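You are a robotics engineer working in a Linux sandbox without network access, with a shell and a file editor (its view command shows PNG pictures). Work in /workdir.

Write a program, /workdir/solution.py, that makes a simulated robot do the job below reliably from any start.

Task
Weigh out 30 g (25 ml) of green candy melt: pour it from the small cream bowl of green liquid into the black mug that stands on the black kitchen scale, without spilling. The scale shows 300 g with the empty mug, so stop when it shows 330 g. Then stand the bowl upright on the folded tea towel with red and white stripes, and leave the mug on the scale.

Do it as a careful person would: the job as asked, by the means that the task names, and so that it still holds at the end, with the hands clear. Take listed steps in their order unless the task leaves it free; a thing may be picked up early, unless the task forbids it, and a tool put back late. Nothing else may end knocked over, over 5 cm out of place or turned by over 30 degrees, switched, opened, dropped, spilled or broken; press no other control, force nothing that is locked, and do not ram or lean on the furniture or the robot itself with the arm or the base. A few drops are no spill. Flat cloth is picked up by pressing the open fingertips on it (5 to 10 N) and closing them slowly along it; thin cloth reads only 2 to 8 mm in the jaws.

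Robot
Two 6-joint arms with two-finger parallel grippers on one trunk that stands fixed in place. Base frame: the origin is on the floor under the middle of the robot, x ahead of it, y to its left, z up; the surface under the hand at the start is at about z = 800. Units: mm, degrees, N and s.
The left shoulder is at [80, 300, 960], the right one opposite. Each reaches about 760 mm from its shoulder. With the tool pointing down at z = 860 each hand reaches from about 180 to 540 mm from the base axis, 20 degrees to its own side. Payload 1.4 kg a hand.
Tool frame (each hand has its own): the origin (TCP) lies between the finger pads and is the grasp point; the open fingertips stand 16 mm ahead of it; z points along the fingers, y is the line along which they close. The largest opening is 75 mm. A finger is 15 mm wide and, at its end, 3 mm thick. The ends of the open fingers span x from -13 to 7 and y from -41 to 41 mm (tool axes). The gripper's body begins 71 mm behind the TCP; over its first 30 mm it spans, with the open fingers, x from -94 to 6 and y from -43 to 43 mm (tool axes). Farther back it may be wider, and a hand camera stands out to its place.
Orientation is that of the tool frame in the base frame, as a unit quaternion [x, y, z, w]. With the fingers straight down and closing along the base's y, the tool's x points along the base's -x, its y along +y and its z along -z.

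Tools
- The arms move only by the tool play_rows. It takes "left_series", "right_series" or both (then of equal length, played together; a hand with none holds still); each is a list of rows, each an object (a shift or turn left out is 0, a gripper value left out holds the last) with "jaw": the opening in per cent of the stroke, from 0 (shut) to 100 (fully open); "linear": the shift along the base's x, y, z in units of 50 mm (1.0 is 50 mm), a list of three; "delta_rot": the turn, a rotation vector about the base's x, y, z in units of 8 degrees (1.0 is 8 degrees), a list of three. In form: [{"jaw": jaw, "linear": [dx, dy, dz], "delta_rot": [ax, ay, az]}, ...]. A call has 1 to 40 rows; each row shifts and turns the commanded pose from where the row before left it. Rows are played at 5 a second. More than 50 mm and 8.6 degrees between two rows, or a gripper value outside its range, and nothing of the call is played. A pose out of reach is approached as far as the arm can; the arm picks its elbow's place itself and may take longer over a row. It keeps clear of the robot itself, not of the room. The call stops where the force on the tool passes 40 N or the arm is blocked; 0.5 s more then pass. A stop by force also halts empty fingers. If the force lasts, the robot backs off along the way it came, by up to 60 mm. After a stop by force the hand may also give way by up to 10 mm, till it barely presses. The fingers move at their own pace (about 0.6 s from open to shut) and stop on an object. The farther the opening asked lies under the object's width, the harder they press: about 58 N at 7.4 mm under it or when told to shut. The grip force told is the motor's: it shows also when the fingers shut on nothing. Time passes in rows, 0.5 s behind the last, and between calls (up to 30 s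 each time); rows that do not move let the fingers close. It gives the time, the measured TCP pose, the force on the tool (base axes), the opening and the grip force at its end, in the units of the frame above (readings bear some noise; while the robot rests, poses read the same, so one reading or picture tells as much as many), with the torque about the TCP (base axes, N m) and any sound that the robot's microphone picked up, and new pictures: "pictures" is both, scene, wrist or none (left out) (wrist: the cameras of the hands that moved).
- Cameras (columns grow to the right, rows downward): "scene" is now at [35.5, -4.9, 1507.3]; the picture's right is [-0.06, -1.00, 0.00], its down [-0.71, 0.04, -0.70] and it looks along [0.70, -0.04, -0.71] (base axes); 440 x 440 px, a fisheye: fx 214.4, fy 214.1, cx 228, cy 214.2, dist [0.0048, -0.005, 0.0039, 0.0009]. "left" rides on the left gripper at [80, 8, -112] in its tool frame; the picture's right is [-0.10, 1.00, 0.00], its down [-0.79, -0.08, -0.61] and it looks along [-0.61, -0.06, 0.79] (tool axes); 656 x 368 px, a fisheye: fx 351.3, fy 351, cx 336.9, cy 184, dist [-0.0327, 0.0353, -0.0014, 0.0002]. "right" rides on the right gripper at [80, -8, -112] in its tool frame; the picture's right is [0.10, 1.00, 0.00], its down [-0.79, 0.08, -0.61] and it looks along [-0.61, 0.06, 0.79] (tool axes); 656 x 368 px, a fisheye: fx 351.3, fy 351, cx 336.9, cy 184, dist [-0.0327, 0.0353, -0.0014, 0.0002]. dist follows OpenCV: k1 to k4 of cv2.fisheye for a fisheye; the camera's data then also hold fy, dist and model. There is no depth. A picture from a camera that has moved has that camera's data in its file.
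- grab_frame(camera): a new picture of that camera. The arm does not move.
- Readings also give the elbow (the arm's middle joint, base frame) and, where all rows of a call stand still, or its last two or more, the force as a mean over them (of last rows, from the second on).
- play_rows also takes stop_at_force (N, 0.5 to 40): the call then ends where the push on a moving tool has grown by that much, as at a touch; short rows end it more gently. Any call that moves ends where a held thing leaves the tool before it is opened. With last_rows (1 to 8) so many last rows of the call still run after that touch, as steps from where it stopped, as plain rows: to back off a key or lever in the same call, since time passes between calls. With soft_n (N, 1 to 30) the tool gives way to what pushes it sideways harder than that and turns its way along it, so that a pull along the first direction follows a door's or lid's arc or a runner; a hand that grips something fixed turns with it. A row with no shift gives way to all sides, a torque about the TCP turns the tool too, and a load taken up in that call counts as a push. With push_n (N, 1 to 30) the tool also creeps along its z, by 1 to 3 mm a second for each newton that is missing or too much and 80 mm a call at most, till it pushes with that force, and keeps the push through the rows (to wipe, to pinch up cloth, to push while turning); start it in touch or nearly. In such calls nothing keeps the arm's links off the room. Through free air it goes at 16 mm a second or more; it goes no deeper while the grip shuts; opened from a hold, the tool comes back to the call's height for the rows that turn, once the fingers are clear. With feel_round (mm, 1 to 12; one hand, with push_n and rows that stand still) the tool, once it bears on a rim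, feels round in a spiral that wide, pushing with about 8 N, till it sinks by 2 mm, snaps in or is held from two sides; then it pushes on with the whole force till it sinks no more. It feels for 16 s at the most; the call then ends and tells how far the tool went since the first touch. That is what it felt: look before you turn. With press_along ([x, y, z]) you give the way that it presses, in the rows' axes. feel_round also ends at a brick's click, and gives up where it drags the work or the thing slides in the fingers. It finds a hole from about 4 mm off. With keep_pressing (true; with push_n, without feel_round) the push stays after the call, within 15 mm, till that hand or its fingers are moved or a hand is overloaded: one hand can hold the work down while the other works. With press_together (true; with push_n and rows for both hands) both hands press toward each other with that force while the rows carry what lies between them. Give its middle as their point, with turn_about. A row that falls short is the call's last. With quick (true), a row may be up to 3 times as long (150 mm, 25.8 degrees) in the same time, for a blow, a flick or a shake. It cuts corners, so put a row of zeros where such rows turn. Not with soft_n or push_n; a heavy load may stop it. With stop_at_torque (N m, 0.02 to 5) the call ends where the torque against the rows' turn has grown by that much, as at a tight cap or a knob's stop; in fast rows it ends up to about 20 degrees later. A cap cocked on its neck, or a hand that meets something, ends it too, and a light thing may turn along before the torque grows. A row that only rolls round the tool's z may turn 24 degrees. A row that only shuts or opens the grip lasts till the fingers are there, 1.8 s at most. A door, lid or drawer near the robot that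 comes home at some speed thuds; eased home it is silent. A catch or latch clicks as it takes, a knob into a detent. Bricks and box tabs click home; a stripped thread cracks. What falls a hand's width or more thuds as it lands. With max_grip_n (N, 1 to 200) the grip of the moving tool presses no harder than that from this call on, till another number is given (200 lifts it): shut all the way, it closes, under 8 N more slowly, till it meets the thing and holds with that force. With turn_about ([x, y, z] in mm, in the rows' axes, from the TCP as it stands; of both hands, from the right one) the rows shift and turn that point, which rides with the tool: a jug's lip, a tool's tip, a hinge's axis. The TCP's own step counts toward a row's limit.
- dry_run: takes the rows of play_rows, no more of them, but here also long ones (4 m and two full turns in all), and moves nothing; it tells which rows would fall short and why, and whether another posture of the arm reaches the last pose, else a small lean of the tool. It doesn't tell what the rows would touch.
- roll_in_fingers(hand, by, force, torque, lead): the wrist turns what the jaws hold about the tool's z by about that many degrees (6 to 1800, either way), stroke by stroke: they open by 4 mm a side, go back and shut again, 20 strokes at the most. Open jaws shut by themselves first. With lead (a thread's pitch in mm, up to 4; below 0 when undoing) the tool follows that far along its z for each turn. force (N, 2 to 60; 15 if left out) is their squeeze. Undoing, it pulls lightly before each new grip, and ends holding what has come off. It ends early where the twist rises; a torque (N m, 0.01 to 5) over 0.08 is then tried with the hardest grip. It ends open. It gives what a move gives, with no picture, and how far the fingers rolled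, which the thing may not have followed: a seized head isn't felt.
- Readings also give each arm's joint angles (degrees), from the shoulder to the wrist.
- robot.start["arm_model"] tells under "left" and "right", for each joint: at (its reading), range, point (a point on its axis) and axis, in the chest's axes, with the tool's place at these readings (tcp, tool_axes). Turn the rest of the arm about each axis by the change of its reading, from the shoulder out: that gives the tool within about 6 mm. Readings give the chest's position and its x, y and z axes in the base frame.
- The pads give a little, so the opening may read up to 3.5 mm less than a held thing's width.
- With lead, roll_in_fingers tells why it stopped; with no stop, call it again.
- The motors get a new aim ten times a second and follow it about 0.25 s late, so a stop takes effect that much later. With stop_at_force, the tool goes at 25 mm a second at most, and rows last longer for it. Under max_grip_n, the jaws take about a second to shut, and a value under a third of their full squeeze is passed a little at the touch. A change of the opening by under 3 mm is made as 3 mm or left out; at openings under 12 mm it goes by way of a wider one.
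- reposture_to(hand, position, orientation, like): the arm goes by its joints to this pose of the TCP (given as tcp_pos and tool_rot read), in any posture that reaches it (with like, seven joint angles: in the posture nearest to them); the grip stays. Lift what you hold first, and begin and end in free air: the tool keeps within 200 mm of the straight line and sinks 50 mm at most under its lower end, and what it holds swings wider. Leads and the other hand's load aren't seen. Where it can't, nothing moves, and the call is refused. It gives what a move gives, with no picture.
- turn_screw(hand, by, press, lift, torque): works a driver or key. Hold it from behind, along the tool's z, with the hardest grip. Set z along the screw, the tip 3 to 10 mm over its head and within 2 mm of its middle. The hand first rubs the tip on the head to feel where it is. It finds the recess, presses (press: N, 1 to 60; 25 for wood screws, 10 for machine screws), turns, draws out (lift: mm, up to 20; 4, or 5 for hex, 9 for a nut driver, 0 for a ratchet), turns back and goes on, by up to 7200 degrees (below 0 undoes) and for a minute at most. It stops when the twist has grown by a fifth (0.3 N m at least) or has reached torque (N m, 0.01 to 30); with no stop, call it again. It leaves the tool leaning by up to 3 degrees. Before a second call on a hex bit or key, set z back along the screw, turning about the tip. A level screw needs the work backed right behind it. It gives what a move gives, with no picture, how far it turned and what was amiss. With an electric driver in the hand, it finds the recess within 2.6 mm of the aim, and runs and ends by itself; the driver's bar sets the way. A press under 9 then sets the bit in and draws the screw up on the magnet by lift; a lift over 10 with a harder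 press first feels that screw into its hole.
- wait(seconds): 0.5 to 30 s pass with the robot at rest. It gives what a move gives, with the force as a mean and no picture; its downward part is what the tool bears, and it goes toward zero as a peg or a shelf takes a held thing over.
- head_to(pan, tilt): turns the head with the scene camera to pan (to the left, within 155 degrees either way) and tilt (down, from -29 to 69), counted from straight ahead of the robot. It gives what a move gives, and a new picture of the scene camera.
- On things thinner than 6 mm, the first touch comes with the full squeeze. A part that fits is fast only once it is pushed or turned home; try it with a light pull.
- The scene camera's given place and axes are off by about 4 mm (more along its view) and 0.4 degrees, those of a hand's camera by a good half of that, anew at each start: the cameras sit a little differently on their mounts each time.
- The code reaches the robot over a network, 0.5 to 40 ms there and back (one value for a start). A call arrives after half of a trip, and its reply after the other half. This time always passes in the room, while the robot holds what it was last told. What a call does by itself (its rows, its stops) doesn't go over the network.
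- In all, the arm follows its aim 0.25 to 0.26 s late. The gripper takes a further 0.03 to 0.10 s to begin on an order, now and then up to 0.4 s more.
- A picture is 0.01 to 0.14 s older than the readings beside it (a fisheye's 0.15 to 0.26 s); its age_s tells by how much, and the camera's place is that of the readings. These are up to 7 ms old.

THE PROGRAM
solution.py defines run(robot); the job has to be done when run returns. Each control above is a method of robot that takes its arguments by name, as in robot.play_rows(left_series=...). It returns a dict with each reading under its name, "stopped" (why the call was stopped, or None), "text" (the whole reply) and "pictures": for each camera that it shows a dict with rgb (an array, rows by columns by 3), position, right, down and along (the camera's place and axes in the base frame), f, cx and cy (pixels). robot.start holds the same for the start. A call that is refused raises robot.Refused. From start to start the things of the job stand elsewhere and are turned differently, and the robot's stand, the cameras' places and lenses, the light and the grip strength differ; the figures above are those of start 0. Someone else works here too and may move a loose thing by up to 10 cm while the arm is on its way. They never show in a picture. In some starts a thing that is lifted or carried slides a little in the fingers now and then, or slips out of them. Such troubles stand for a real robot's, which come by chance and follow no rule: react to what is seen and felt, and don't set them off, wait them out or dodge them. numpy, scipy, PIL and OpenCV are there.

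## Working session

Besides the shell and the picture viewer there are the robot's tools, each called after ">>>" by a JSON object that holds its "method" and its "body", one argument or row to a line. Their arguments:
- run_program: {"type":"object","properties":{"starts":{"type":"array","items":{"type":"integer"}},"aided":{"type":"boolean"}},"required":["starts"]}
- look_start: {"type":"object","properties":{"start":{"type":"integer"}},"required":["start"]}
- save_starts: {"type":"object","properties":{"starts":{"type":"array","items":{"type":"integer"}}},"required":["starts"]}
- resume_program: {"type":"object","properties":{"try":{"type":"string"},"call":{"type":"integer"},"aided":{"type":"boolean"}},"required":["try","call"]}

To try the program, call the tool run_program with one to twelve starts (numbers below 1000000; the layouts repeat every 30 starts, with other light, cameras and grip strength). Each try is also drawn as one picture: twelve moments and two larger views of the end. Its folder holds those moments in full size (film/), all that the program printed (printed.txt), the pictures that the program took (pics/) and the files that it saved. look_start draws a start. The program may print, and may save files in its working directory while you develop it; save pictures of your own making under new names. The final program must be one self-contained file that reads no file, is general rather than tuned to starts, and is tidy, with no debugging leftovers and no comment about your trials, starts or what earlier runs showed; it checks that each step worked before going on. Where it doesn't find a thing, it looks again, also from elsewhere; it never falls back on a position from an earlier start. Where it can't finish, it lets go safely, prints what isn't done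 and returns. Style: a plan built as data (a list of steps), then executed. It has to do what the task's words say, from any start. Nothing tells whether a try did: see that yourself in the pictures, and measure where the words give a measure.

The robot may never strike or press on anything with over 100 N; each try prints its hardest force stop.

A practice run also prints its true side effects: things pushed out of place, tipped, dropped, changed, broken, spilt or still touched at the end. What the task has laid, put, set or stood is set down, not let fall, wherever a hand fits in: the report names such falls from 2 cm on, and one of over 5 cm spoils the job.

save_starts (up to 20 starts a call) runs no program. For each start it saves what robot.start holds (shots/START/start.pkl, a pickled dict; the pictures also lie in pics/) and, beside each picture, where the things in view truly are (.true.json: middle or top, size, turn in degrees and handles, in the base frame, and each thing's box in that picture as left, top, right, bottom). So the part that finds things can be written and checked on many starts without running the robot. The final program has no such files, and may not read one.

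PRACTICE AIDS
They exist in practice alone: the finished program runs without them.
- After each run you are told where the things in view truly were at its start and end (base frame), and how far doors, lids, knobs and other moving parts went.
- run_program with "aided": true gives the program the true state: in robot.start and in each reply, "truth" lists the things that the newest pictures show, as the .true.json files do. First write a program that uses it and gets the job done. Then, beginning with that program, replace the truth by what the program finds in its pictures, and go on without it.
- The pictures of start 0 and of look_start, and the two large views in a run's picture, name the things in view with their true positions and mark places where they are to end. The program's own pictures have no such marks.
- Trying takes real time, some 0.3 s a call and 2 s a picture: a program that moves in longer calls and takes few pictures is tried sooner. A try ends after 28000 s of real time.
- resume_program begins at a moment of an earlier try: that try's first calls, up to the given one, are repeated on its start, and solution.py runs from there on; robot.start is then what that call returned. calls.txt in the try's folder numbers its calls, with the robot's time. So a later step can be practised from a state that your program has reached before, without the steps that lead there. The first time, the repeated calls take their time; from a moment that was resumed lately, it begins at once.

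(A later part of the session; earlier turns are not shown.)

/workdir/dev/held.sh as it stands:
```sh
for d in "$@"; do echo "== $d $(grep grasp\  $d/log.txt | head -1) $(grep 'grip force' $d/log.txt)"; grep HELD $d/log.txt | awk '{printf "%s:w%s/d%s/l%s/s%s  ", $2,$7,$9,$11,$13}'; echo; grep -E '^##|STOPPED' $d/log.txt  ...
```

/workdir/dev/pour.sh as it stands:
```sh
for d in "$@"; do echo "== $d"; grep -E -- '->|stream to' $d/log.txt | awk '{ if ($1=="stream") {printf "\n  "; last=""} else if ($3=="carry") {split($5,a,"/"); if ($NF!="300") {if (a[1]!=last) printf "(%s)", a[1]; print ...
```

>>> {"method": "run_program", "body": {
  "starts": [61,26,126,129,131,135,136,138,141,144,145,148],
  "aided": true
}}

```text
start 61: the program ran to its end; ended at 336 s after 344 calls; force stops 0; side effects: none; picture: runs/020_start61/film.png
truly, at the start (base frame, mm): small bowl middle [710.0, 47.0, 820.0], turned 106.0 degrees; mug middle [403.0, -168.0, 865.0], turned -90.0 degrees; folded tea towel middle [381.0, 138.0, 808.0], turned -150.0 degrees; right eye of the bomb middle [424.0, 393.0, 866.0], turned -136.0 degrees; left eye of the bomb middle [422.0, 411.0, 866.0], turned -99.0 degrees; chocolate bomb with eyes middle [426.0, 403.0, 833.0], turned -110.0 degrees; paper case of the bomb with eyes middle [425.0, 400.0, 814.0], turned -90.0 degrees; food brush middle [315.0, 400.0, 803.0], turned -90.0 degrees; kitchen scale tare button middle [299.0, -205.0, 819.0], slid to -0.0 (shut 0.0, open 2.0); kitchen scale middle [385.0, -150.0, 809.0], turned -90.0 degrees; round-tip piping bag middle [519.0, -488.0, 820.0]; grass piping nozzle middle [601.0, -394.0, 814.0], turned -177.0 degrees; skeleton hand ornament middle [648.0, 218.0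, 821.0], turned -90.0 degrees; grass-tip piping bag middle [602.0, -488.0, 821.0]; short flameless candle middle [698.0, -188.0, 875.0], turned -50.0 degrees; remote off button middle [566.0, 570.0, 815.0], slid to -0.0 (shut 0.0, open 2.0)
truly, at the end (base frame, mm): small bowl middle [385.0, 126.0, 836.0], turned 109.0 degrees; mug middle [403.0, -168.0, 865.0], turned -90.0 degrees; folded tea towel middle [381.0, 138.0, 808.0], turned -150.0 degrees; food brush middle [315.0, 400.0, 803.0], turned -90.0 degrees; chocolate bomb with eyes middle [426.0, 403.0, 833.0], turned -110.0 degrees; paper case of the bomb with eyes middle [425.0, 400.0, 814.0], turned -90.0 degrees; kitchen scale tare button middle [299.0, -205.0, 819.0], slid to -0.0 (shut 0.0, open 2.0); round piping nozzle middle [522.0, -394.0, 814.0], turned -4.0 degrees; round-tip piping bag middle [519.0, -488.0, 820.0]; kitchen scale middle [385.0, -150.0, 809.0], turned -90.0 degrees; grass piping nozzle middle [601.0, -394.0, 814.0], turned -177.0 degrees; candle remote middle [580.0, 570.0, 807.0], turned -90.0 degrees; grass-tip piping bag middle [602.0, -488.0, 821.0]; sponge middle [545.0, 720.0, 816.0]; skeleton hand ornament middle [648.0, 218.0, 821.0], turned -90.0 degrees; soiled paper case middle [660.0, 625.0, 814.0], turned -50.0 degrees
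truly, parts that move: kitchen scale tare button slides from 0 (shut) to 2 (open) mm: -0 at the start, -0 to -0 on the way, -0 at the end; remote off button slides from 0 (shut) to 2 (open) mm: -0 at the start, -0 to -0 on the way, -0 at the end; remote on button slides from 0 (shut) to 2 (open) mm: -0 at the start, -0 to -0 on the way, -0 at the end
Done: the scale shows 330 g and the bowl stands on the towel.

start 26: the program ran to its end; ended at 351 s after 297 calls; force stops 0; side effects: none; picture: runs/020_start26/film.png
truly, at the start (base frame, mm): small bowl middle [595.0, 45.0, 820.0], turned -158.0 degrees; mug middle [403.0, -168.0, 865.0], turned -90.0 degrees; folded tea towel middle [320.0, 150.0, 808.0], turned -81.0 degrees; right eye of the bomb middle [424.0, 393.0, 866.0], turned -136.0 degrees; left eye of the bomb middle [422.0, 411.0, 866.0], turned -99.0 degrees; chocolate bomb with eyes middle [426.0, 403.0, 833.0], turned -110.0 degrees; paper case of the bomb with eyes middle [425.0, 400.0, 814.0], turned -90.0 degrees; food brush middle [315.0, 400.0, 803.0], turned -90.0 degrees; kitchen scale tare button middle [299.0, -205.0, 819.0], slid to -0.0 (shut 0.0, open 2.0); kitchen scale middle [385.0, -150.0, 809.0], turned -90.0 degrees; round piping nozzle middle [522.0, -394.0, 814.0], turned -4.0 degrees; round-tip piping bag middle [519.0, -488.0, 820.0]; grass piping nozzle middle [601.0, -394.0, 814.0], turned -177.0 degrees; skeleton hand ornament middle [648.0, 218.0, 821.0], turned -90.0 degrees; grass-tip piping bag middle [602.0, -488.0, 821.0]; short flameless candle middle [698.0, -188.0, 875.0], turned -50.0 degrees
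truly, at the end (base frame, mm): small bowl middle [326.0, 137.0, 836.0], turned -140.0 degrees; mug middle [403.0, -168.0, 865.0], turned -90.0 degrees; folded tea towel middle [320.0, 150.0, 808.0], turned -81.0 degrees; left eye of the bomb middle [422.0, 411.0, 866.0], turned -99.0 degrees; right eye of the bomb middle [424.0, 393.0, 866.0], turned -136.0 degrees; food brush middle [315.0, 400.0, 803.0], turned -90.0 degrees; chocolate bomb with eyes middle [426.0, 403.0, 833.0], turned -110.0 degrees; paper case of the bomb with eyes middle [425.0, 400.0, 814.0], turned -90.0 degrees; kitchen scale tare button middle [299.0, -205.0, 819.0], slid to -0.0 (shut 0.0, open 2.0); round piping nozzle middle [522.0, -394.0, 814.0], turned -4.0 degrees; round-tip piping bag middle [519.0, -488.0, 820.0]; kitchen scale middle [385.0, -150.0, 809.0], turned -90.0 degrees; grass piping nozzle middle [601.0, -394.0, 814.0], turned -177.0 degrees; grass-tip piping bag middle [602.0, -488.0, 821.0]; remote off button middle [566.0, 570.0, 815.0], slid to -0.0 (shut 0.0, open 2.0); candle remote middle [580.0, 570.0, 807.0], turned -90.0 degrees
truly, parts that move: kitchen scale tare button slides from 0 (shut) to 2 (open) mm: -0 at the start, -0 to -0 on the way, -0 at the end; remote off button slides from 0 (shut) to 2 (open) mm: -0 at the start, -0 to -0 on the way, -0 at the end; remote on button slides from 0 (shut) to 2 (open) mm: -0 at the start, -0 to -0 on the way, -0 at the end
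Could not pick up the bowl: the bowl does not stand where it was seen.
Could not stand the bowl on the towel: the towel does not lie where it was seen.
Done: the scale shows 330 g and the bowl stands on the towel.

start 126: the program ran to its end; ended at 288 s after 291 calls; force stops 0; side effects: none; picture: runs/020_start126/film.png
truly, at the start (base frame, mm): small bowl middle [708.0, -76.0, 820.0], turned 106.0 degrees; mug middle [403.0, -268.0, 865.0], turned -90.0 degrees; folded tea towel middle [328.0, -41.0, 808.0], turned -5.0 degrees; right eye of the bomb middle [424.0, 293.0, 866.0], turned -136.0 degrees; left eye of the bomb middle [422.0, 311.0, 866.0], turned -99.0 degrees; chocolate bomb with eyes middle [426.0, 303.0, 833.0], turned -110.0 degrees; kitchen scale tare button middle [299.0, -305.0, 819.0], slid to -0.0 (shut 0.0, open 2.0); paper case of the bomb with eyes middle [425.0, 300.0, 814.0], turned -90.0 degrees; food brush middle [315.0, 300.0, 803.0], turned -90.0 degrees; kitchen scale middle [385.0, -250.0, 809.0], turned -90.0 degrees; remote off button middle [566.0, 470.0, 815.0], slid to -0.0 (shut 0.0, open 2.0); candle remote middle [580.0, 470.0, 807.0], turned -90.0 degrees; remote on button middle [601.0, 470.0, 815.0], slid to -0.0 (shut 0.0, open 2.0); round piping nozzle middle [522.0, -494.0, 814.0], turned -4.0 degrees; skeleton hand ornament middle [648.0, 118.0, 821.0], turned -90.0 degrees; soiled paper case middle [660.0, 525.0, 814.0], turned -50.0 degrees
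truly, at the end (base frame, mm): small bowl middle [328.0, -33.0, 836.0], turned 123.0 degrees; mug middle [403.0, -268.0, 865.0], turned -90.0 degrees; folded tea towel middle [328.0, -41.0, 808.0], turned -5.0 degrees; kitchen scale tare button middle [299.0, -305.0, 819.0], slid to -0.0 (shut 0.0, open 2.0); food brush middle [315.0, 300.0, 803.0], turned -90.0 degrees; chocolate bomb with eyes middle [426.0, 303.0, 833.0], turned -110.0 degrees; kitchen scale middle [385.0, -250.0, 809.0], turned -90.0 degrees; paper case of the bomb with eyes middle [425.0, 300.0, 814.0], turned -90.0 degrees; round piping nozzle middle [522.0, -494.0, 814.0], turned -4.0 degrees; round-tip piping bag middle [519.0, -588.0, 820.0]; candle remote middle [580.0, 470.0, 807.0], turned -90.0 degrees; grass piping nozzle middle [601.0, -494.0, 814.0], turned -177.0 degrees; grass-tip piping bag middle [602.0, -588.0, 821.0]; short flameless candle middle [698.0, -288.0, 875.0], turned -50.0 degrees; soiled paper case middle [660.0, 525.0, 814.0], turned -50.0 degrees
truly, parts that move: kitchen scale tare button slides from 0 (shut) to 2 (open) mm: -0 at the start, -0 to -0 on the way, -0 at the end; remote off button slides from 0 (shut) to 2 (open) mm: -0 at the start, -0 to -0 on the way, -0 at the end; remote on button slides from 0 (shut) to 2 (open) mm: -0 at the start, -0 to -0 on the way, -0 at the end
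Done: the scale shows 330 g and the bowl stands on the towel.

start 129: the program ran to its end; ended at 219 s after 203 calls; force stops 0; side effects: none; picture: runs/020_start129/film.png
truly, at the start (base frame, mm): small bowl middle [653.0, -96.0, 820.0], turned -88.0 degrees; mug middle [353.0, -268.0, 865.0], turned -90.0 degrees; folded tea towel middle [319.0, -26.0, 808.0], turned -122.0 degrees; right eye of the bomb middle [374.0, 293.0, 866.0], turned -136.0 degrees; left eye of the bomb middle [372.0, 311.0, 866.0], turned -99.0 degrees; chocolate bomb with eyes middle [376.0, 303.0, 833.0], turned -110.0 degrees; paper case of the bomb with eyes middle [375.0, 300.0, 814.0], turned -90.0 degrees; short flameless candle middle [648.0, -288.0, 875.0], turned -50.0 degrees; food brush middle [265.0, 300.0, 803.0], turned -90.0 degrees; kitchen scale middle [335.0, -250.0, 809.0], turned -90.0 degrees; round piping nozzle middle [472.0, -494.0, 814.0], turned -4.0 degrees; grass piping nozzle middle [551.0, -494.0, 814.0], turned -177.0 degrees; remote off button middle [516.0, 470.0, 815.0], slid to -0.0 (shut 0.0, open 2.0); candle remote middle [530.0, 470.0, 807.0], turned -90.0 degrees; candy eye middle [631.0, -498.0, 806.0], turned 40.0 degrees; candy eye middle [651.0, -490.0, 806.0], turned -170.0 degrees
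truly, at the end (base frame, mm): small bowl middle [316.0, -31.0, 836.0], turned -56.0 degrees; mug middle [353.0, -268.0, 865.0], turned -90.0 degrees; folded tea towel middle [319.0, -26.0, 808.0], turned -122.0 degrees; kitchen scale tare button middle [249.0, -305.0, 819.0], slid to -0.0 (shut 0.0, open 2.0); chocolate bomb with eyes middle [376.0, 303.0, 833.0], turned -110.0 degrees; paper case of the bomb with eyes middle [375.0, 300.0, 814.0], turned -90.0 degrees; food brush middle [265.0, 300.0, 803.0], turned -90.0 degrees; kitchen scale middle [335.0, -250.0, 809.0], turned -90.0 degrees; round piping nozzle middle [472.0, -494.0, 814.0], turned -4.0 degrees; candle remote middle [530.0, 470.0, 807.0], turned -90.0 degrees; round-tip piping bag middle [469.0, -588.0, 820.0]; grass piping nozzle middle [551.0, -494.0, 814.0], turned -177.0 degrees; sponge middle [495.0, 620.0, 816.0]; grass-tip piping bag middle [552.0, -588.0, 821.0]; soiled paper case middle [610.0, 525.0, 814.0], turned -50.0 degrees; short flameless candle middle [648.0, -288.0, 875.0], turned -50.0 degrees
truly, parts that move: remote off button slides from 0 (shut) to 2 (open) mm: -0 at the start, -0 to -0 on the way, -0 at the end; kitchen scale tare button slides from 0 (shut) to 2 (open) mm: -0 at the start, -0 to -0 on the way, -0 at the end
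Done: the scale shows 331 g and the bowl stands on the towel.

start 131: the program ran to its end; ended at 205 s after 201 calls; force stops 0; side effects: none; picture: runs/020_start131/film.png
truly, at the start (base frame, mm): small bowl middle [690.0, 28.0, 820.0], turned 26.0 degrees; mug middle [403.0, -168.0, 865.0], turned -90.0 degrees; folded tea towel middle [321.0, 66.0, 808.0], turned -144.0 degrees; right eye of the bomb middle [424.0, 393.0, 866.0], turned -136.0 degrees; left eye of the bomb middle [422.0, 411.0, 866.0], turned -99.0 degrees; chocolate bomb with eyes middle [426.0, 403.0, 833.0], turned -110.0 degrees; paper case of the bomb with eyes middle [425.0, 400.0, 814.0], turned -90.0 degrees; food brush middle [315.0, 400.0, 803.0], turned -90.0 degrees; kitchen scale tare button middle [299.0, -205.0, 819.0], slid to -0.0 (shut 0.0, open 2.0); kitchen scale middle [385.0, -150.0, 809.0], turned -90.0 degrees; round piping nozzle middle [522.0, -394.0, 814.0], turned -4.0 degrees; round-tip piping bag middle [519.0, -488.0, 820.0]; grass piping nozzle middle [601.0, -394.0, 814.0], turned -177.0 degrees; skeleton hand ornament middle [648.0, 218.0, 821.0], turned -90.0 degrees; grass-tip piping bag middle [602.0, -488.0, 821.0]; short flameless candle middle [698.0, -188.0, 875.0], turned -50.0 degrees
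truly, at the end (base frame, mm): small bowl middle [312.0, 48.0, 836.0], turned -26.0 degrees; mug middle [403.0, -168.0, 865.0], turned -90.0 degrees; folded tea towel middle [321.0, 66.0, 808.0], turned -144.0 degrees; food brush middle [315.0, 400.0, 803.0], turned -90.0 degrees; chocolate bomb with eyes middle [426.0, 403.0, 833.0], turned -110.0 degrees; paper case of the bomb with eyes middle [425.0, 400.0, 814.0], turned -90.0 degrees; kitchen scale tare button middle [299.0, -205.0, 819.0], slid to -0.0 (shut 0.0, open 2.0); round piping nozzle middle [522.0, -394.0, 814.0], turned -4.0 degrees; round-tip piping bag middle [519.0, -488.0, 820.0]; kitchen scale middle [385.0, -150.0, 809.0], turned -90.0 degrees; grass piping nozzle middle [601.0, -394.0, 814.0], turned -177.0 degrees; grass-tip piping bag middle [602.0, -488.0, 821.0]; candle remote middle [580.0, 570.0, 807.0], turned -90.0 degrees; skeleton hand ornament middle [648.0, 218.0, 821.0], turned -90.0 degrees; eye dish middle [705.0, -410.0, 807.0], turned -90.0 degrees
truly, parts that move: kitchen scale tare button slides from 0 (shut) to 2 (open) mm: -0 at the start, -0 to -0 on the way, -0 at the end; remote off button slides from 0 (shut) to 2 (open) mm: -0 at the start, -0 to -0 on the way, -0 at the end
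Done: the scale shows 330 g and the bowl stands on the towel.

start 135: the program ran to its end; ended at 189 s after 60 calls; force stops 0; side effects: none; picture: runs/020_start135/film.png
truly, at the start (base frame, mm): small bowl middle [587.0, -118.0, 820.0], turned -172.0 degrees; mug middle [353.0, -218.0, 865.0], turned -90.0 degrees; folded tea towel middle [311.0, 70.0, 808.0], turned 163.0 degrees; right eye of the bomb middle [374.0, 343.0, 866.0], turned -136.0 degrees; left eye of the bomb middle [372.0, 361.0, 866.0], turned -99.0 degrees; chocolate bomb with eyes middle [376.0, 353.0, 833.0], turned -110.0 degrees; paper case of the bomb with eyes middle [375.0, 350.0, 814.0], turned -90.0 degrees; kitchen scale middle [335.0, -200.0, 809.0], turned -90.0 degrees; food brush middle [265.0, 350.0, 803.0], turned -90.0 degrees; kitchen scale tare button middle [249.0, -255.0, 819.0], slid to -0.0 (shut 0.0, open 2.0); round piping nozzle middle [472.0, -444.0, 814.0], turned -4.0 degrees; grass piping nozzle middle [551.0, -444.0, 814.0], turned -177.0 degrees; skeleton hand ornament middle [598.0, 168.0, 821.0], turned -90.0 degrees; round-tip piping bag middle [469.0, -538.0, 820.0]; short flameless candle middle [648.0, -238.0, 875.0], turned -50.0 degrees; remote off button middle [516.0, 520.0, 815.0], slid to -0.0 (shut 0.0, open 2.0)
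truly, at the end (base frame, mm): small bowl middle [587.0, -118.0, 820.0], turned -172.0 degrees; mug middle [353.0, -218.0, 865.0], turned -90.0 degrees; folded tea towel middle [311.0, 70.0, 808.0], turned 163.0 degrees; chocolate bomb with eyes middle [376.0, 353.0, 833.0], turned -110.0 degrees; paper case of the bomb with eyes middle [375.0, 350.0, 814.0], turned -90.0 degrees; food brush middle [265.0, 350.0, 803.0], turned -90.0 degrees; kitchen scale tare button middle [249.0, -255.0, 819.0], slid to -0.0 (shut 0.0, open 2.0); round piping nozzle middle [472.0, -444.0, 814.0], turned -4.0 degrees; kitchen scale middle [335.0, -200.0, 809.0], turned -90.0 degrees; round-tip piping bag middle [469.0, -538.0, 820.0]; grass piping nozzle middle [551.0, -444.0, 814.0], turned -177.0 degrees; candle remote middle [530.0, 520.0, 807.0], turned -90.0 degrees; grass-tip piping bag middle [552.0, -538.0, 821.0]; soiled paper case middle [610.0, 575.0, 814.0], turned -50.0 degrees; candy eye middle [643.0, -479.0, 806.0], turned -100.0 degrees; short flameless candle middle [648.0, -238.0, 875.0], turned -50.0 degrees
truly, parts that move: kitchen scale tare button slides from 0 (shut) to 2 (open) mm: -0 at the start, -0 to -0 on the way, -0 at the end; remote off button slides from 0 (shut) to 2 (open) mm: -0 at the start, -0 to -0 on the way, -0 at the end; remote on button slides from 0 (shut) to 2 (open) mm: -0 at the start, -0 to -0 on the way, -0 at the end
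Could not pick up the bowl: the bowl does not stand where it was seen.
Could not pick up the bowl: the bowl does not stand where it was seen.
Could not pick up the bowl: the bowl does not stand where it was seen.
Could not pick up the bowl: the bowl does not stand where it was seen.
Could not pick up the bowl: the bowl does not stand where it was seen.
Could not pick up the bowl: the bowl does not stand where it was seen.
Could not pick up the bowl: the bowl does not stand where it was seen.
Could not pick up the bowl: the bowl does not stand where it was seen.
Not done: pick up the bowl. The 30 g are not weighed out.

start 136: the program ran to its end; ended at 225 s after 226 calls; force stops 0; side effects: none; picture: runs/020_start136/film.png
truly, at the start (base frame, mm): small bowl middle [711.0, 107.0, 820.0], turned 26.0 degrees; mug middle [453.0, -118.0, 865.0], turned -90.0 degrees; folded tea towel middle [381.0, 103.0, 808.0], turned -106.0 degrees; right eye of the bomb middle [474.0, 443.0, 866.0], turned -136.0 degrees; food brush middle [365.0, 450.0, 803.0], turned -90.0 degrees; kitchen scale tare button middle [349.0, -155.0, 819.0], slid to -0.0 (shut 0.0, open 2.0); left eye of the bomb middle [472.0, 461.0, 866.0], turned -99.0 degrees; chocolate bomb with eyes middle [476.0, 453.0, 833.0], turned -110.0 degrees; paper case of the bomb with eyes middle [475.0, 450.0, 814.0], turned -90.0 degrees; round piping nozzle middle [572.0, -344.0, 814.0], turned -4.0 degrees; kitchen scale middle [435.0, -100.0, 809.0], turned -90.0 degrees; round-tip piping bag middle [569.0, -438.0, 820.0]; grass piping nozzle middle [651.0, -344.0, 814.0], turned -177.0 degrees; grass-tip piping bag middle [652.0, -438.0, 821.0]; skeleton hand ornament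 middle [698.0, 268.0, 821.0], turned -90.0 degrees; eye dish middle [755.0, -360.0, 807.0], turned -90.0 degrees
truly, at the end (base frame, mm): small bowl middle [383.0, 93.0, 836.0], turned -8.0 degrees; mug middle [453.0, -118.0, 865.0], turned -90.0 degrees; folded tea towel middle [381.0, 103.0, 808.0], turned -106.0 degrees; food brush middle [365.0, 450.0, 803.0], turned -90.0 degrees; chocolate bomb with eyes middle [476.0, 453.0, 833.0], turned -110.0 degrees; paper case of the bomb with eyes middle [475.0, 450.0, 814.0], turned -90.0 degrees; kitchen scale tare button middle [349.0, -155.0, 819.0], slid to -0.0 (shut 0.0, open 2.0); round-tip piping bag middle [569.0, -438.0, 820.0]; round piping nozzle middle [572.0, -344.0, 814.0], turned -4.0 degrees; kitchen scale middle [435.0, -100.0, 809.0], turned -90.0 degrees; grass-tip piping bag middle [652.0, -438.0, 821.0]; grass piping nozzle middle [651.0, -344.0, 814.0], turned -177.0 degrees; candle remote middle [630.0, 620.0, 807.0], turned -90.0 degrees
truly, parts that move: kitchen scale tare button slides from 0 (shut) to 2 (open) mm: -0 at the start, -0 to -0 on the way, -0 at the end; remote off button slides from 0 (shut) to 2 (open) mm: -0 at the start, -0 to -0 on the way, -0 at the end
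Done: the scale shows 331 g and the bowl stands on the towel.

start 138: the program ran to its end; ended at 241 s after 235 calls; force stops 0; side effects: none; picture: runs/020_start138/film.png
truly, at the start (base frame, mm): small bowl middle [681.0, -119.0, 820.0], turned 178.0 degrees; mug middle [453.0, -218.0, 865.0], turned -90.0 degrees; folded tea towel middle [423.0, 101.0, 808.0], turned -93.0 degrees; right eye of the bomb middle [474.0, 343.0, 866.0], turned -136.0 degrees; kitchen scale tare button middle [349.0, -255.0, 819.0], slid to -0.0 (shut 0.0, open 2.0); food brush middle [365.0, 350.0, 803.0], turned -90.0 degrees; chocolate bomb with eyes middle [476.0, 353.0, 833.0], turned -110.0 degrees; paper case of the bomb with eyes middle [475.0, 350.0, 814.0], turned -90.0 degrees; kitchen scale middle [435.0, -200.0, 809.0], turned -90.0 degrees; round piping nozzle middle [572.0, -444.0, 814.0], turned -4.0 degrees; round-tip piping bag middle [569.0, -538.0, 820.0]; grass piping nozzle middle [651.0, -444.0, 814.0], turned -177.0 degrees; remote off button middle [616.0, 520.0, 815.0], slid to -0.0 (shut 0.0, open 2.0); candle remote middle [630.0, 520.0, 807.0], turned -90.0 degrees; skeleton hand ornament middle [698.0, 168.0, 821.0], turned -90.0 degrees; remote on button middle [651.0, 520.0, 815.0], slid to -0.0 (shut 0.0, open 2.0)
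truly, at the end (base frame, mm): small bowl middle [416.0, 102.0, 836.0], turned -140.0 degrees; mug middle [453.0, -218.0, 865.0], turned -90.0 degrees; folded tea towel middle [423.0, 101.0, 808.0], turned -93.0 degrees; food brush middle [365.0, 350.0, 803.0], turned -90.0 degrees; kitchen scale tare button middle [349.0, -255.0, 819.0], slid to -0.0 (shut 0.0, open 2.0); chocolate bomb with eyes middle [476.0, 353.0, 833.0], turned -110.0 degrees; paper case of the bomb with eyes middle [475.0, 350.0, 814.0], turned -90.0 degrees; kitchen scale middle [435.0, -200.0, 809.0], turned -90.0 degrees; round piping nozzle middle [572.0, -444.0, 814.0], turned -4.0 degrees; round-tip piping bag middle [569.0, -538.0, 820.0]; grass piping nozzle middle [651.0, -444.0, 814.0], turned -177.0 degrees; candle remote middle [630.0, 520.0, 807.0], turned -90.0 degrees; grass-tip piping bag middle [652.0, -538.0, 821.0]; sponge middle [595.0, 670.0, 816.0]
truly, parts that move: kitchen scale tare button slides from 0 (shut) to 2 (open) mm: -0 at the start, -0 to -0 on the way, -0 at the end; remote off button slides from 0 (shut) to 2 (open) mm: -0 at the start, -0 to -0 on the way, -0 at the end; remote on button slides from 0 (shut) to 2 (open) mm: -0 at the start, -0 to -0 on the way, -0 at the end
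Done: the scale shows 330 g and the bowl stands on the towel.

start 141: the program ran to its end; ended at 251 s after 242 calls; force stops 0; side effects: none; picture: runs/020_start141/film.png
truly, at the start (base frame, mm): small bowl middle [652.0, -64.0, 820.0], turned 2.0 degrees; mug middle [403.0, -168.0, 865.0], turned -90.0 degrees; folded tea towel middle [354.0, 189.0, 808.0], turned -116.0 degrees; right eye of the bomb middle [424.0, 393.0, 866.0], turned -136.0 degrees; left eye of the bomb middle [422.0, 411.0, 866.0], turned -99.0 degrees; chocolate bomb with eyes middle [426.0, 403.0, 833.0], turned -110.0 degrees; paper case of the bomb with eyes middle [425.0, 400.0, 814.0], turned -90.0 degrees; food brush middle [315.0, 400.0, 803.0], turned -90.0 degrees; kitchen scale tare button middle [299.0, -205.0, 819.0], slid to -0.0 (shut 0.0, open 2.0); kitchen scale middle [385.0, -150.0, 809.0], turned -90.0 degrees; round piping nozzle middle [522.0, -394.0, 814.0], turned -4.0 degrees; round-tip piping bag middle [519.0, -488.0, 820.0]; grass piping nozzle middle [601.0, -394.0, 814.0], turned -177.0 degrees; skeleton hand ornament middle [648.0, 218.0, 821.0], turned -90.0 degrees; grass-tip piping bag middle [602.0, -488.0, 821.0]; short flameless candle middle [698.0, -188.0, 875.0], turned -50.0 degrees
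truly, at the end (base frame, mm): small bowl middle [347.0, 182.0, 836.0], turned -20.0 degrees; mug middle [403.0, -168.0, 865.0], turned -90.0 degrees; folded tea towel middle [354.0, 189.0, 808.0], turned -116.0 degrees; left eye of the bomb middle [422.0, 411.0, 866.0], turned -99.0 degrees; right eye of the bomb middle [424.0, 393.0, 866.0], turned -136.0 degrees; food brush middle [315.0, 400.0, 803.0], turned -90.0 degrees; chocolate bomb with eyes middle [426.0, 403.0, 833.0], turned -110.0 degrees; paper case of the bomb with eyes middle [425.0, 400.0, 814.0], turned -90.0 degrees; kitchen scale tare button middle [299.0, -205.0, 819.0], slid to -0.0 (shut 0.0, open 2.0); round piping nozzle middle [522.0, -394.0, 814.0], turned -4.0 degrees; round-tip piping bag middle [519.0, -488.0, 820.0]; kitchen scale middle [385.0, -150.0, 809.0], turned -90.0 degrees; grass piping nozzle middle [601.0, -394.0, 814.0], turned -177.0 degrees; grass-tip piping bag middle [602.0, -488.0, 821.0]; candle remote middle [580.0, 570.0, 807.0], turned -90.0 degrees; skeleton hand ornament middle [648.0, 218.0, 821.0], turned -90.0 degrees
truly, parts that move: kitchen scale tare button slides from 0 (shut) to 2 (open) mm: -0 at the start, -0 to -0 on the way, -0 at the end; remote off button slides from 0 (shut) to 2 (open) mm: -0 at the start, -0 to -0 on the way, -0 at the end
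Done: the scale shows 331 g and the bowl stands on the towel.

start 144: the program ran to its end; ended at 255 s after 253 calls; force stops 0; side effects: none; picture: runs/020_start144/film.png
truly, at the start (base frame, mm): small bowl middle [707.0, 62.0, 820.0], turned 14.0 degrees; mug middle [403.0, -118.0, 865.0], turned -90.0 degrees; folded tea towel middle [334.0, 147.0, 808.0], turned -97.0 degrees; right eye of the bomb middle [424.0, 443.0, 866.0], turned -136.0 degrees; round piping nozzle middle [522.0, -344.0, 814.0], turned -4.0 degrees; chocolate bomb with eyes middle [426.0, 453.0, 833.0], turned -110.0 degrees; left eye of the bomb middle [422.0, 461.0, 866.0], turned -99.0 degrees; paper case of the bomb with eyes middle [425.0, 450.0, 814.0], turned -90.0 degrees; food brush middle [315.0, 450.0, 803.0], turned -90.0 degrees; kitchen scale tare button middle [299.0, -155.0, 819.0], slid to -0.0 (shut 0.0, open 2.0); round-tip piping bag middle [519.0, -438.0, 820.0]; kitchen scale middle [385.0, -100.0, 809.0], turned -90.0 degrees; grass piping nozzle middle [601.0, -344.0, 814.0], turned -177.0 degrees; grass-tip piping bag middle [602.0, -438.0, 821.0]; skeleton hand ornament middle [648.0, 268.0, 821.0], turned -90.0 degrees; eye dish middle [705.0, -360.0, 807.0], turned -90.0 degrees
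truly, at the end (base frame, mm): small bowl middle [343.0, 129.0, 836.0], turned -3.0 degrees; mug middle [403.0, -118.0, 865.0], turned -90.0 degrees; folded tea towel middle [334.0, 147.0, 808.0], turned -97.0 degrees; food brush middle [315.0, 450.0, 803.0], turned -90.0 degrees; chocolate bomb with eyes middle [426.0, 453.0, 833.0], turned -110.0 degrees; paper case of the bomb with eyes middle [425.0, 450.0, 814.0], turned -90.0 degrees; round-tip piping bag middle [519.0, -438.0, 820.0]; round piping nozzle middle [522.0, -344.0, 814.0], turned -4.0 degrees; kitchen scale tare button middle [299.0, -155.0, 819.0], slid to -0.0 (shut 0.0, open 2.0); grass-tip piping bag middle [602.0, -438.0, 821.0]; grass piping nozzle middle [601.0, -344.0, 814.0], turned -177.0 degrees; kitchen scale middle [385.0, -100.0, 809.0], turned -90.0 degrees; skeleton hand ornament middle [648.0, 268.0, 821.0], turned -90.0 degrees; teaspoon middle [580.0, -620.0, 807.0], turned 0.0 degrees
truly, parts that move: kitchen scale tare button slides from 0 (shut) to 2 (open) mm: -0 at the start, -0 to -0 on the way, -0 at the end; remote off button slides from 0 (shut) to 2 (open) mm: -0 at the start, -0 to -0 on the way, -0 at the end
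Done: the scale shows 330 g and the bowl stands on the towel.

start 145: the program ran to its end; ended at 252 s after 240 calls; force stops 0; side effects: none; picture: runs/020_start145/film.png
truly, at the start (base frame, mm): small bowl middle [710.0, -46.0, 820.0], turned 19.0 degrees; mug middle [403.0, -218.0, 865.0], turned -90.0 degrees; folded tea towel middle [318.0, 82.0, 808.0], turned -148.0 degrees; left eye of the bomb middle [422.0, 361.0, 866.0], turned -99.0 degrees; kitchen scale tare button middle [299.0, -255.0, 819.0], slid to -0.0 (shut 0.0, open 2.0); chocolate bomb with eyes middle [426.0, 353.0, 833.0], turned -110.0 degrees; paper case of the bomb with eyes middle [425.0, 350.0, 814.0], turned -90.0 degrees; food brush middle [315.0, 350.0, 803.0], turned -90.0 degrees; kitchen scale middle [385.0, -200.0, 809.0], turned -90.0 degrees; remote off button middle [566.0, 520.0, 815.0], slid to -0.0 (shut 0.0, open 2.0); skeleton hand ornament middle [648.0, 168.0, 821.0], turned -90.0 degrees; candle remote middle [580.0, 520.0, 807.0], turned -90.0 degrees; remote on button middle [601.0, 520.0, 815.0], slid to -0.0 (shut 0.0, open 2.0); round-tip piping bag middle [519.0, -538.0, 820.0]; grass piping nozzle middle [601.0, -444.0, 814.0], turned -177.0 degrees; soiled paper case middle [660.0, 575.0, 814.0], turned -50.0 degrees
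truly, at the end (base frame, mm): small bowl middle [318.0, 89.0, 836.0], turned 78.0 degrees; mug middle [403.0, -218.0, 865.0], turned -90.0 degrees; folded tea towel middle [318.0, 82.0, 808.0], turned -148.0 degrees; food brush middle [315.0, 350.0, 803.0], turned -90.0 degrees; chocolate bomb with eyes middle [426.0, 353.0, 833.0], turned -110.0 degrees; paper case of the bomb with eyes middle [425.0, 350.0, 814.0], turned -90.0 degrees; kitchen scale tare button middle [299.0, -255.0, 819.0], slid to -0.0 (shut 0.0, open 2.0); kitchen scale middle [385.0, -200.0, 809.0], turned -90.0 degrees; round piping nozzle middle [522.0, -444.0, 814.0], turned -4.0 degrees; round-tip piping bag middle [519.0, -538.0, 820.0]; grass piping nozzle middle [601.0, -444.0, 814.0], turned -177.0 degrees; candle remote middle [580.0, 520.0, 807.0], turned -90.0 degrees; grass-tip piping bag middle [602.0, -538.0, 821.0]; soiled paper case middle [660.0, 575.0, 814.0], turned -50.0 degrees; short flameless candle middle [698.0, -238.0, 875.0], turned -50.0 degrees; skeleton hand ornament middle [648.0, 168.0, 821.0], turned -90.0 degrees
truly, parts that move: kitchen scale tare button slides from 0 (shut) to 2 (open) mm: -0 at the start, -0 to -0 on the way, -0 at the end; remote off button slides from 0 (shut) to 2 (open) mm: -0 at the start, -0 to -0 on the way, -0 at the end; remote on button slides from 0 (shut) to 2 (open) mm: -0 at the start, -0 to -0 on the way, -0 at the end
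Done: the scale shows 331 g and the bowl stands on the towel.

start 148: the program ran to its end; ended at 1625 s after 1239 calls; force stops 0; side effects: none; picture: runs/020_start148/film.png
truly, at the start (base frame, mm): small bowl middle [709.0, -42.0, 820.0], turned -45.0 degrees; mug middle [453.0, -268.0, 865.0], turned -90.0 degrees; folded tea towel middle [425.0, 85.0, 808.0], turned 18.0 degrees; kitchen scale tare button middle [349.0, -305.0, 819.0], slid to -0.0 (shut 0.0, open 2.0); left eye of the bomb middle [472.0, 311.0, 866.0], turned -99.0 degrees; right eye of the bomb middle [474.0, 293.0, 866.0], turned -136.0 degrees; food brush middle [365.0, 300.0, 803.0], turned -90.0 degrees; chocolate bomb with eyes middle [476.0, 303.0, 833.0], turned -110.0 degrees; paper case of the bomb with eyes middle [475.0, 300.0, 814.0], turned -90.0 degrees; kitchen scale middle [435.0, -250.0, 809.0], turned -90.0 degrees; remote off button middle [616.0, 470.0, 815.0], slid to -0.0 (shut 0.0, open 2.0); candle remote middle [630.0, 470.0, 807.0], turned -90.0 degrees; round piping nozzle middle [572.0, -494.0, 814.0], turned -4.0 degrees; skeleton hand ornament middle [698.0, 118.0, 821.0], turned -90.0 degrees; sponge middle [595.0, 620.0, 816.0]; soiled paper case middle [710.0, 525.0, 814.0], turned -50.0 degrees
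truly, at the end (base frame, mm): small bowl middle [408.0, 101.0, 836.0], turned -26.0 degrees; mug middle [456.0, -270.0, 865.0], turned -87.0 degrees; folded tea towel middle [425.0, 85.0, 808.0], turned 18.0 degrees; kitchen scale tare button middle [349.0, -305.0, 819.0], slid to -0.0 (shut 0.0, open 2.0); food brush middle [365.0, 300.0, 803.0], turned -90.0 degrees; chocolate bomb with eyes middle [476.0, 303.0, 833.0], turned -110.0 degrees; paper case of the bomb with eyes middle [475.0, 300.0, 814.0], turned -90.0 degrees; kitchen scale middle [435.0, -250.0, 809.0], turned -90.0 degrees; round piping nozzle middle [572.0, -494.0, 814.0], turned -4.0 degrees; round-tip piping bag middle [569.0, -588.0, 820.0]; candle remote middle [630.0, 470.0, 807.0], turned -90.0 degrees; sponge middle [595.0, 620.0, 816.0]; grass piping nozzle middle [651.0, -494.0, 814.0], turned -177.0 degrees; grass-tip piping bag middle [652.0, -588.0, 821.0]
truly, parts that move: kitchen scale tare button slides from 0 (shut) to 2 (open) mm: -0 at the start, -0 to -0 on the way, -0 at the end; remote off button slides from 0 (shut) to 2 (open) mm: -0 at the start, -0 to -0 on the way, -0 at the end; remote on button slides from 0 (shut) to 2 (open) mm: -0 at the start, -0 to -0 on the way, -0 at the end
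Could not pour until the scale shows 330 g: the scale shows only 300 g.
Could not pour until the scale shows 330 g: the scale shows only 300 g.
Could not pour until the scale shows 330 g: the scale shows only 300 g.
Could not pour until the scale shows 330 g: the scale shows only 300 g.
Could not pour until the scale shows 330 g: the scale shows only 300 g.
Could not pour until the scale shows 330 g: the scale shows only 300 g.
Could not pour until the scale shows 330 g: the scale shows only 300 g.
Could not pour until the scale shows 330 g: the scale shows only 300 g.
Not done: pour until the scale shows 330 g. The 30 g are not weighed out.
```

```bash
cd /workdir; dev/held.sh $(ls -d runs/020* | grep -v 148) | cut -c1-420; dev/pour.sh $(ls -d runs/020* | grep -v -E '148|135')
```

```text
== runs/020_start126 grasp right 44 -10 
t40:w5.9/d22.1/l45.8/s20.2  t46:w5.0/d20.8/l39.6/s18.9  t58:w4.8/d19.9/l36.5/s19.3  t62:w4.8/d19.8/l36.3/s19.4  t124:w4.5/d15.9/l33.7/s18.6  t190:w3.9/d13.0/l32.1/s21.2  t257:w3.9/d12.6/l33.4/s20.3  
## Done: the scale shows 330 g and the bowl stands on the towel.
== runs/020_start129 grasp right 38 -20 
t41:w4.8/d24.6/l35.9/s18.7  t46:w4.5/d22.3/l35.4/s17.8  t63:w4.5/d22.0/l32.6/s18.1  t88:w4.2/d22.6/l32.4/s18.1  t188:w4.2/d21.5/l29.6/s18.9  
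## Done: the scale shows 331 g and the bowl stands on the towel.
== runs/020_start131 grasp left 42 16 
t35:w5.2/d23.0/l44.8/s18.0  t39:w4.6/d19.0/l44.6/s18.7  t54:w4.6/d18.6/l44.6/s19.1  t100:w4.4/d18.6/l44.4/s19.1  t170:w4.4/d18.5/l44.0/s19.6  t176:w4.2/d17.9/l40.6/s19.5  
## Done: the scale shows 330 g and the bowl stands on the towel.
== runs/020_start135 grasp left 42 -8 

## Could not pick up the bowl: the bowl does not stand where it was seen.
## Could not pick up the bowl: the bowl does not stand where it was seen.
## Could not pick up the bowl: the bowl does not stand where it was seen.
## Could not pick up the bowl: the bowl does not stand where it was seen.
## Could not pick up the bowl: the bowl does not stand where it was seen.
## Could not pick up the bowl: the bowl does not stand where it was seen.
## Could not pick up the bowl: the bowl does not stand where it was seen.
## Could not pick up the bowl: the bowl does not stand where it was seen.
## Not done: pick up the bowl. The 30 g are not weighed out.
== runs/020_start136 grasp left 40 24 
t34:w5.0/d23.8/l40.0/s19.6  t39:w5.0/d23.3/l40.6/s18.9  t53:w5.0/d22.7/l41.0/s18.6  t191:w5.0/d23.3/l40.1/s19.2  
## Done: the scale shows 331 g and the bowl stands on the towel.
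== runs/020_start138 grasp right 38 -24 
t38:w4.8/d23.8/l39.1/s17.3  t42:w4.6/d23.6/l39.1/s17.6  t57:w4.6/d23.7/l37.4/s17.1  t84:w4.4/d24.2/l34.1/s18.2  t116:w4.2/d23.6/l33.9/s17.0  t203:w4.2/d24.9/l33.1/s18.3  
## Done: the scale shows 330 g and the bowl stands on the towel.
== runs/020_start141 grasp left 44 8 
t46:w8.6/d28.2/l47.0/s19.8  t50:w8.5/d27.6/l47.5/s20.4  t55:w7.6/d24.5/l49.9/s22.1  t64:w7.6/d27.7/l44.6/s23.2  t94:w6.7/d24.5/l43.8/s23.8  t105:w5.9/d22.7/l42.2/s25.2  t216:w5.8/d28.1/l35.9/s20.1  t225:w5.0/d26.3/l33.3/s18.9  
## Done: the scale shows 331 g and the bowl stands on the towel.
== runs/020_start144 grasp left 48 9 
t37:w6.4/d23.1/l47.6/s19.9  t41:w6.4/d21.7/l51.7/s20.1  t54:w6.4/d20.8/l48.9/s18.2  t71:w5.4/d19.1/l50.6/s20.2  t140:w5.1/d20.6/l47.6/s20.4  t185:w4.8/d19.9/l43.5/s21.4  t223:w4.5/d23.5/l36.1/s18.0  
## Done: the scale shows 330 g and the bowl stands on the towel.
== runs/020_start145 grasp right 46 -18 
t34:w6.2/d23.8/l45.3/s18.8  t40:w6.2/d22.2/l47.4/s18.7  t57:w6.2/d22.2/l44.8/s18.5  t96:w6.0/d22.1/l45.3/s19.1  t211:w6.0/d23.1/l43.8/s20.4  t220:w5.3/d24.8/l39.2/s18.7  t224:w4.8/d23.3/l51.3/s20.5  
## Done: the scale shows 331 g and the bowl stands on the towel.
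== runs/020_start26 grasp right 38 3 
t83:w4.8/d24.4/l39.3/s18.7  t89:w4.8/d23.3/l38.8/s18.6  t103:w4.3/d24.5/l35.0/s17.8  t105:w4.3/d23.4/l35.8/s18.1  t172:w3.6/d19.0/l27.1/s18.8  t184:w2.9/d14.8/l24.6/s20.0  t208:w2.7/d12.8/l20.6/s20.3  t280:w2.7/d11.9/l21.5/s19.8  t288:w2.5/d8.3/l24.2/s17.1  t311:w2.5/d9.5/l17.3/s19.6  
## Could not pick up the bowl: the bowl does not stand where it was seen.
## Could not stand the bowl on the towel: the towel does not lie where it was seen.
## Done: the scale shows 330 g and the bowl stands on the towel.
== runs/020_start61 grasp left 48 8 
t47:w8.3/d24.8/l51.3/s17.8  t52:w5.9/d23.4/l44.7/s18.0  t65:w5.8/d21.3/l42.4/s20.1  t97:w4.3/d19.4/l37.9/s19.6  t144:w4.1/d19.9/l35.2/s19.5  t178:w3.7/d19.8/l30.5/s19.1  t204:w3.2/d16.8/l24.5/s17.8  t251:w3.0/d14.9/l21.6/s17.6  t303:w3.0/d13.4/l21.0/s18.8  
## Done: the scale shows 330 g and the bowl stands on the towel.
== runs/020_start126
[300] [300] 
  (30.5)304 (31.2)309 312 314 314 315 (31.9)316 (32.6)318 319 320 318 318 316 317 322 [317] [317] 
  [317] [317] 
  (29.6)317 (30.3)317 (31.0)317 (31.7)317 (32.4)317 (33.1)324 325 326 326 327 327 (33.6)327 (34.1)328 (34.6)329 329 330 [325] [325] 
  (33.1)325 (33.8)325 (34.5)325 (35.2)329 [326] [326] 
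  (33.7)326 (34.2)326 (34.7)326 (35.2)326 (35.7)330 [327] [327] 
  [327] [327] 
  (32.7)327 (33.2)327 (33.7)327 (34.2)327 (34.7)327 (35.2)327 (35.7)327 (36.2)327 (36.7)327 (37.2)327 (37.7)329 332 [328] [328] 
  (36.2)328 (36.7)328 (37.2)328 (37.7)328 (38.2)330 [329] [329] 
  (36.7)329 (37.2)329 (37.7)329 (38.2)329 (38.7)331 [330] [330] [330] [330] 
== runs/020_start129
[300] [300] 
  [300] [300] 
  (27.5)301 (28.2)307 310 311 312 312 (28.9)313 (29.6)314 (30.3)317 319 320 321 321 321 (31.0)322 (31.5)323 324 325 [321] [321] 
  (30.0)321 (30.7)321 (31.4)321 (32.1)321 (32.8)325 328 [324] [324] 
  (31.3)324 (32.0)324 (32.7)324 (33.4)325 (34.1)330 [327] [327] 
  (32.6)327 (33.1)327 (33.6)327 (34.1)327 (34.6)327 (35.1)328 (35.6)328 (36.1)334 [331] [331] [331] [331] 
== runs/020_start131
[300] [300] 
  (23.0)301 (23.7)303 (24.4)304 (25.1)307 308 310 311 (25.8)313 314 315 315 (26.5)316 (27.2)317 (27.9)317 (28.6)318 [317] [317] 
  (27.1)317 (27.8)317 (28.5)323 324 324 324 (29.2)325 (29.9)326 326 327 328 328 329 329 330 [326] [326] 
  (28.4)326 (28.9)326 (29.4)326 (29.9)326 (30.4)326 (30.9)326 (31.4)327 (31.9)332 [328] [328] 
  (30.4)328 (30.9)328 (31.4)328 (31.9)328 (32.4)333 [330] [330] [330] [330] 
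== runs/020_start136
[300] [300] 
  (26.0)301 (26.7)304 (27.4)306 308 310 312 313 314 314 (28.1)315 (28.8)316 (29.5)317 318 319 320 321 321 321 (30.2)322 (30.7)322 (31.2)323 324 325 [322] [322] 
  (29.7)322 (30.4)322 (31.1)327 327 327 328 (31.6)328 (32.1)328 (32.6)328 (33.1)328 (33.6)329 330 [326] [326] 
  (32.1)326 (32.6)326 (33.1)326 (33.6)326 (34.1)329 [328] [328] 
  (32.6)328 (33.1)328 (33.6)328 (34.1)328 (34.6)328 (35.1)328 (35.6)328 (36.1)328 (36.6)328 (37.1)328 (37.6)328 (38.1)328 (38.6)328 (39.1)333 [331] [331] [331] [331] 
== runs/020_start138
[300] [300] 
  [300] [300] 
  (30.5)302 (31.2)309 312 313 313 312 (31.9)314 (32.6)315 316 317 [314] [314] 
  (31.1)314 (31.8)314 (32.5)314 (33.2)314 (33.9)319 321 322 323 323 323 (34.4)324 324 (34.9)325 325 326 [322] [322] 
  (33.4)322 (34.1)322 (34.8)322 (35.5)322 (36.2)322 (36.9)328 [325] [325] 
  (35.4)325 (36.1)325 (36.8)325 (37.5)325 (38.2)330 [328] [328] 
  (36.7)328 (37.2)328 (37.7)328 (38.2)328 (38.7)328 (39.2)329 329 330 [330] [330] [330] [330] 
== runs/020_start141
[300] [300] 
  [300] [300] 
  [300] [300] 
  (27.5)306 311 313 314 315 315 (28.2)315 (28.9)316 (29.6)319 322 323 324 324 325 321 [321] [321] 
  (28.1)321 (28.8)321 (29.5)321 (30.2)321 (30.9)321 (31.6)327 328 [324] [324] 
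  (30.1)324 (30.8)324 (31.5)324 (32.2)324 (32.9)325 (33.6)331 [327] [327] 
  (32.1)327 (32.6)327 (33.1)327 (33.6)332 [328] [328] 
  (32.1)328 (32.6)328 (33.1)328 (33.6)328 (34.1)328 (34.6)329 329 330 [331] [331] [331] [331] 
== runs/020_start144
[300] [300] 
  (27.5)303 (28.2)307 310 311 312 313 (28.9)313 (29.6)314 (30.3)317 319 320 320 321 321 (31.0)322 323 323 322 324 [320] [320] 
  (29.5)320 (30.2)320 (30.9)320 (31.6)320 (32.3)323 326 323 322 323 [323] [323] 
  [323] [323] 
  (29.3)323 (30.0)323 (30.7)323 (31.4)323 (32.1)323 (32.8)323 (33.5)324 (34.2)329 [326] [326] 
  (32.7)326 (33.2)326 (33.7)326 (34.2)330 [327] [327] 
  [327] [327] 
  (31.2)327 (31.7)327 (32.2)327 (32.7)327 (33.2)327 (33.7)327 (34.2)327 (34.7)327 (35.2)327 (35.7)327 (36.2)328 (36.7)329 329 330 [330] [330] [330] [330] 
== runs/020_start145
[300] [300] 
  (21.5)301 (22.2)303 (22.9)304 (23.6)307 308 [308] [308] 
  (22.1)309 (22.8)312 313 314 314 (23.5)315 (24.2)315 (24.9)316 (25.6)317 (26.3)318 319 320 321 322 322 323 323 (26.8)324 324 (27.3)325 325 326 [322] [322] 
  (25.8)322 (26.5)322 (27.2)322 (27.9)322 (28.6)322 (29.3)322 (30.0)327 328 329 [326] [326] 
  (28.5)326 (29.0)326 (29.5)326 (30.0)326 (30.5)326 (31.0)326 (31.5)332 [327] [327] 
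  (30.0)327 (30.5)328 328 328 (31.0)333 [329] [329] 
  (29.5)329 (30.0)329 (30.5)329 (31.0)329 (31.5)329 (32.0)329 (32.5)334 [331] [331] [331] [331] 
== runs/020_start26
[300] [300] 
  (23.0)301 (23.7)303 (24.4)305 306 308 310 311 312 313 (25.1)314 (25.8)315 (26.5)316 (27.2)317 318 319 319 (27.9)320 (28.6)321 322 323 324 324 325 326 [323] [323] 
  [323] [323] 
  [323] [323] 
  (24.1)323 (24.8)323 (25.5)323 (26.2)323 (26.9)323 (27.6)323 (28.3)323 (29.0)323 (29.7)323 (30.4)323 (31.1)323 (31.8)323 (32.5)327 329 [326] [326] 
  (31.0)326 (31.5)326 (32.0)326 (32.5)331 [327] [327] 
  (31.0)327 (31.5)327 (32.0)332 [328] [328] 
  (30.5)328 (31.0)328 (31.5)328 (32.0)328 (32.5)328 (33.0)328 (33.5)329 333 [329] [329] 
  (32.0)329 (32.5)330 [330] [330] [330] [330] 
== runs/020_start61
[300] [300] 
  [300] [300] 
  (27.5)302 (28.2)308 311 312 313 313 (28.9)314 (29.6)315 (30.3)317 320 320 321 321 (31.0)322 323 323 324 324 (31.5)325 326 [321] [321] 
  [321] [321] 
  (28.5)321 (29.2)321 (29.9)321 (30.6)321 (31.3)321 (32.0)321 (32.7)322 (33.4)328 [324] [324] 
  (31.9)324 (32.6)324 (33.3)325 (34.0)330 [326] [326] 
  (32.5)326 (33.0)330 [326] [326] 
  [327] [327] 
  (30.0)327 (30.5)327 (31.0)327 (31.5)327 (32.0)327 (32.5)327 (33.0)327 (33.5)327 (34.0)327 (34.5)327 (35.0)327 (35.5)327 (36.0)327 (36.5)327 (37.0)327 (37.5)327 (38.0)327 (38.5)327 (39.0)327 (39.5)327 (40.0)327 (40.5)327 (41.0)327 (41.5)327 (42.0)327 (42.5)332 [328] [328] 
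  [328] [328] 
  (39.5)328 (40.0)328 (40.5)328 (41.0)328 (41.5)328 (42.0)332 [328] [328] 
  (40.5)328 (41.0)328 (41.5)328 (42.0)328 (42.5)328 (43.0)328 (43.5)328 (44.0)328 (44.5)328 (45.0)328 (45.5)328 (46.0)333 [330] [330] [330] [330] 
```

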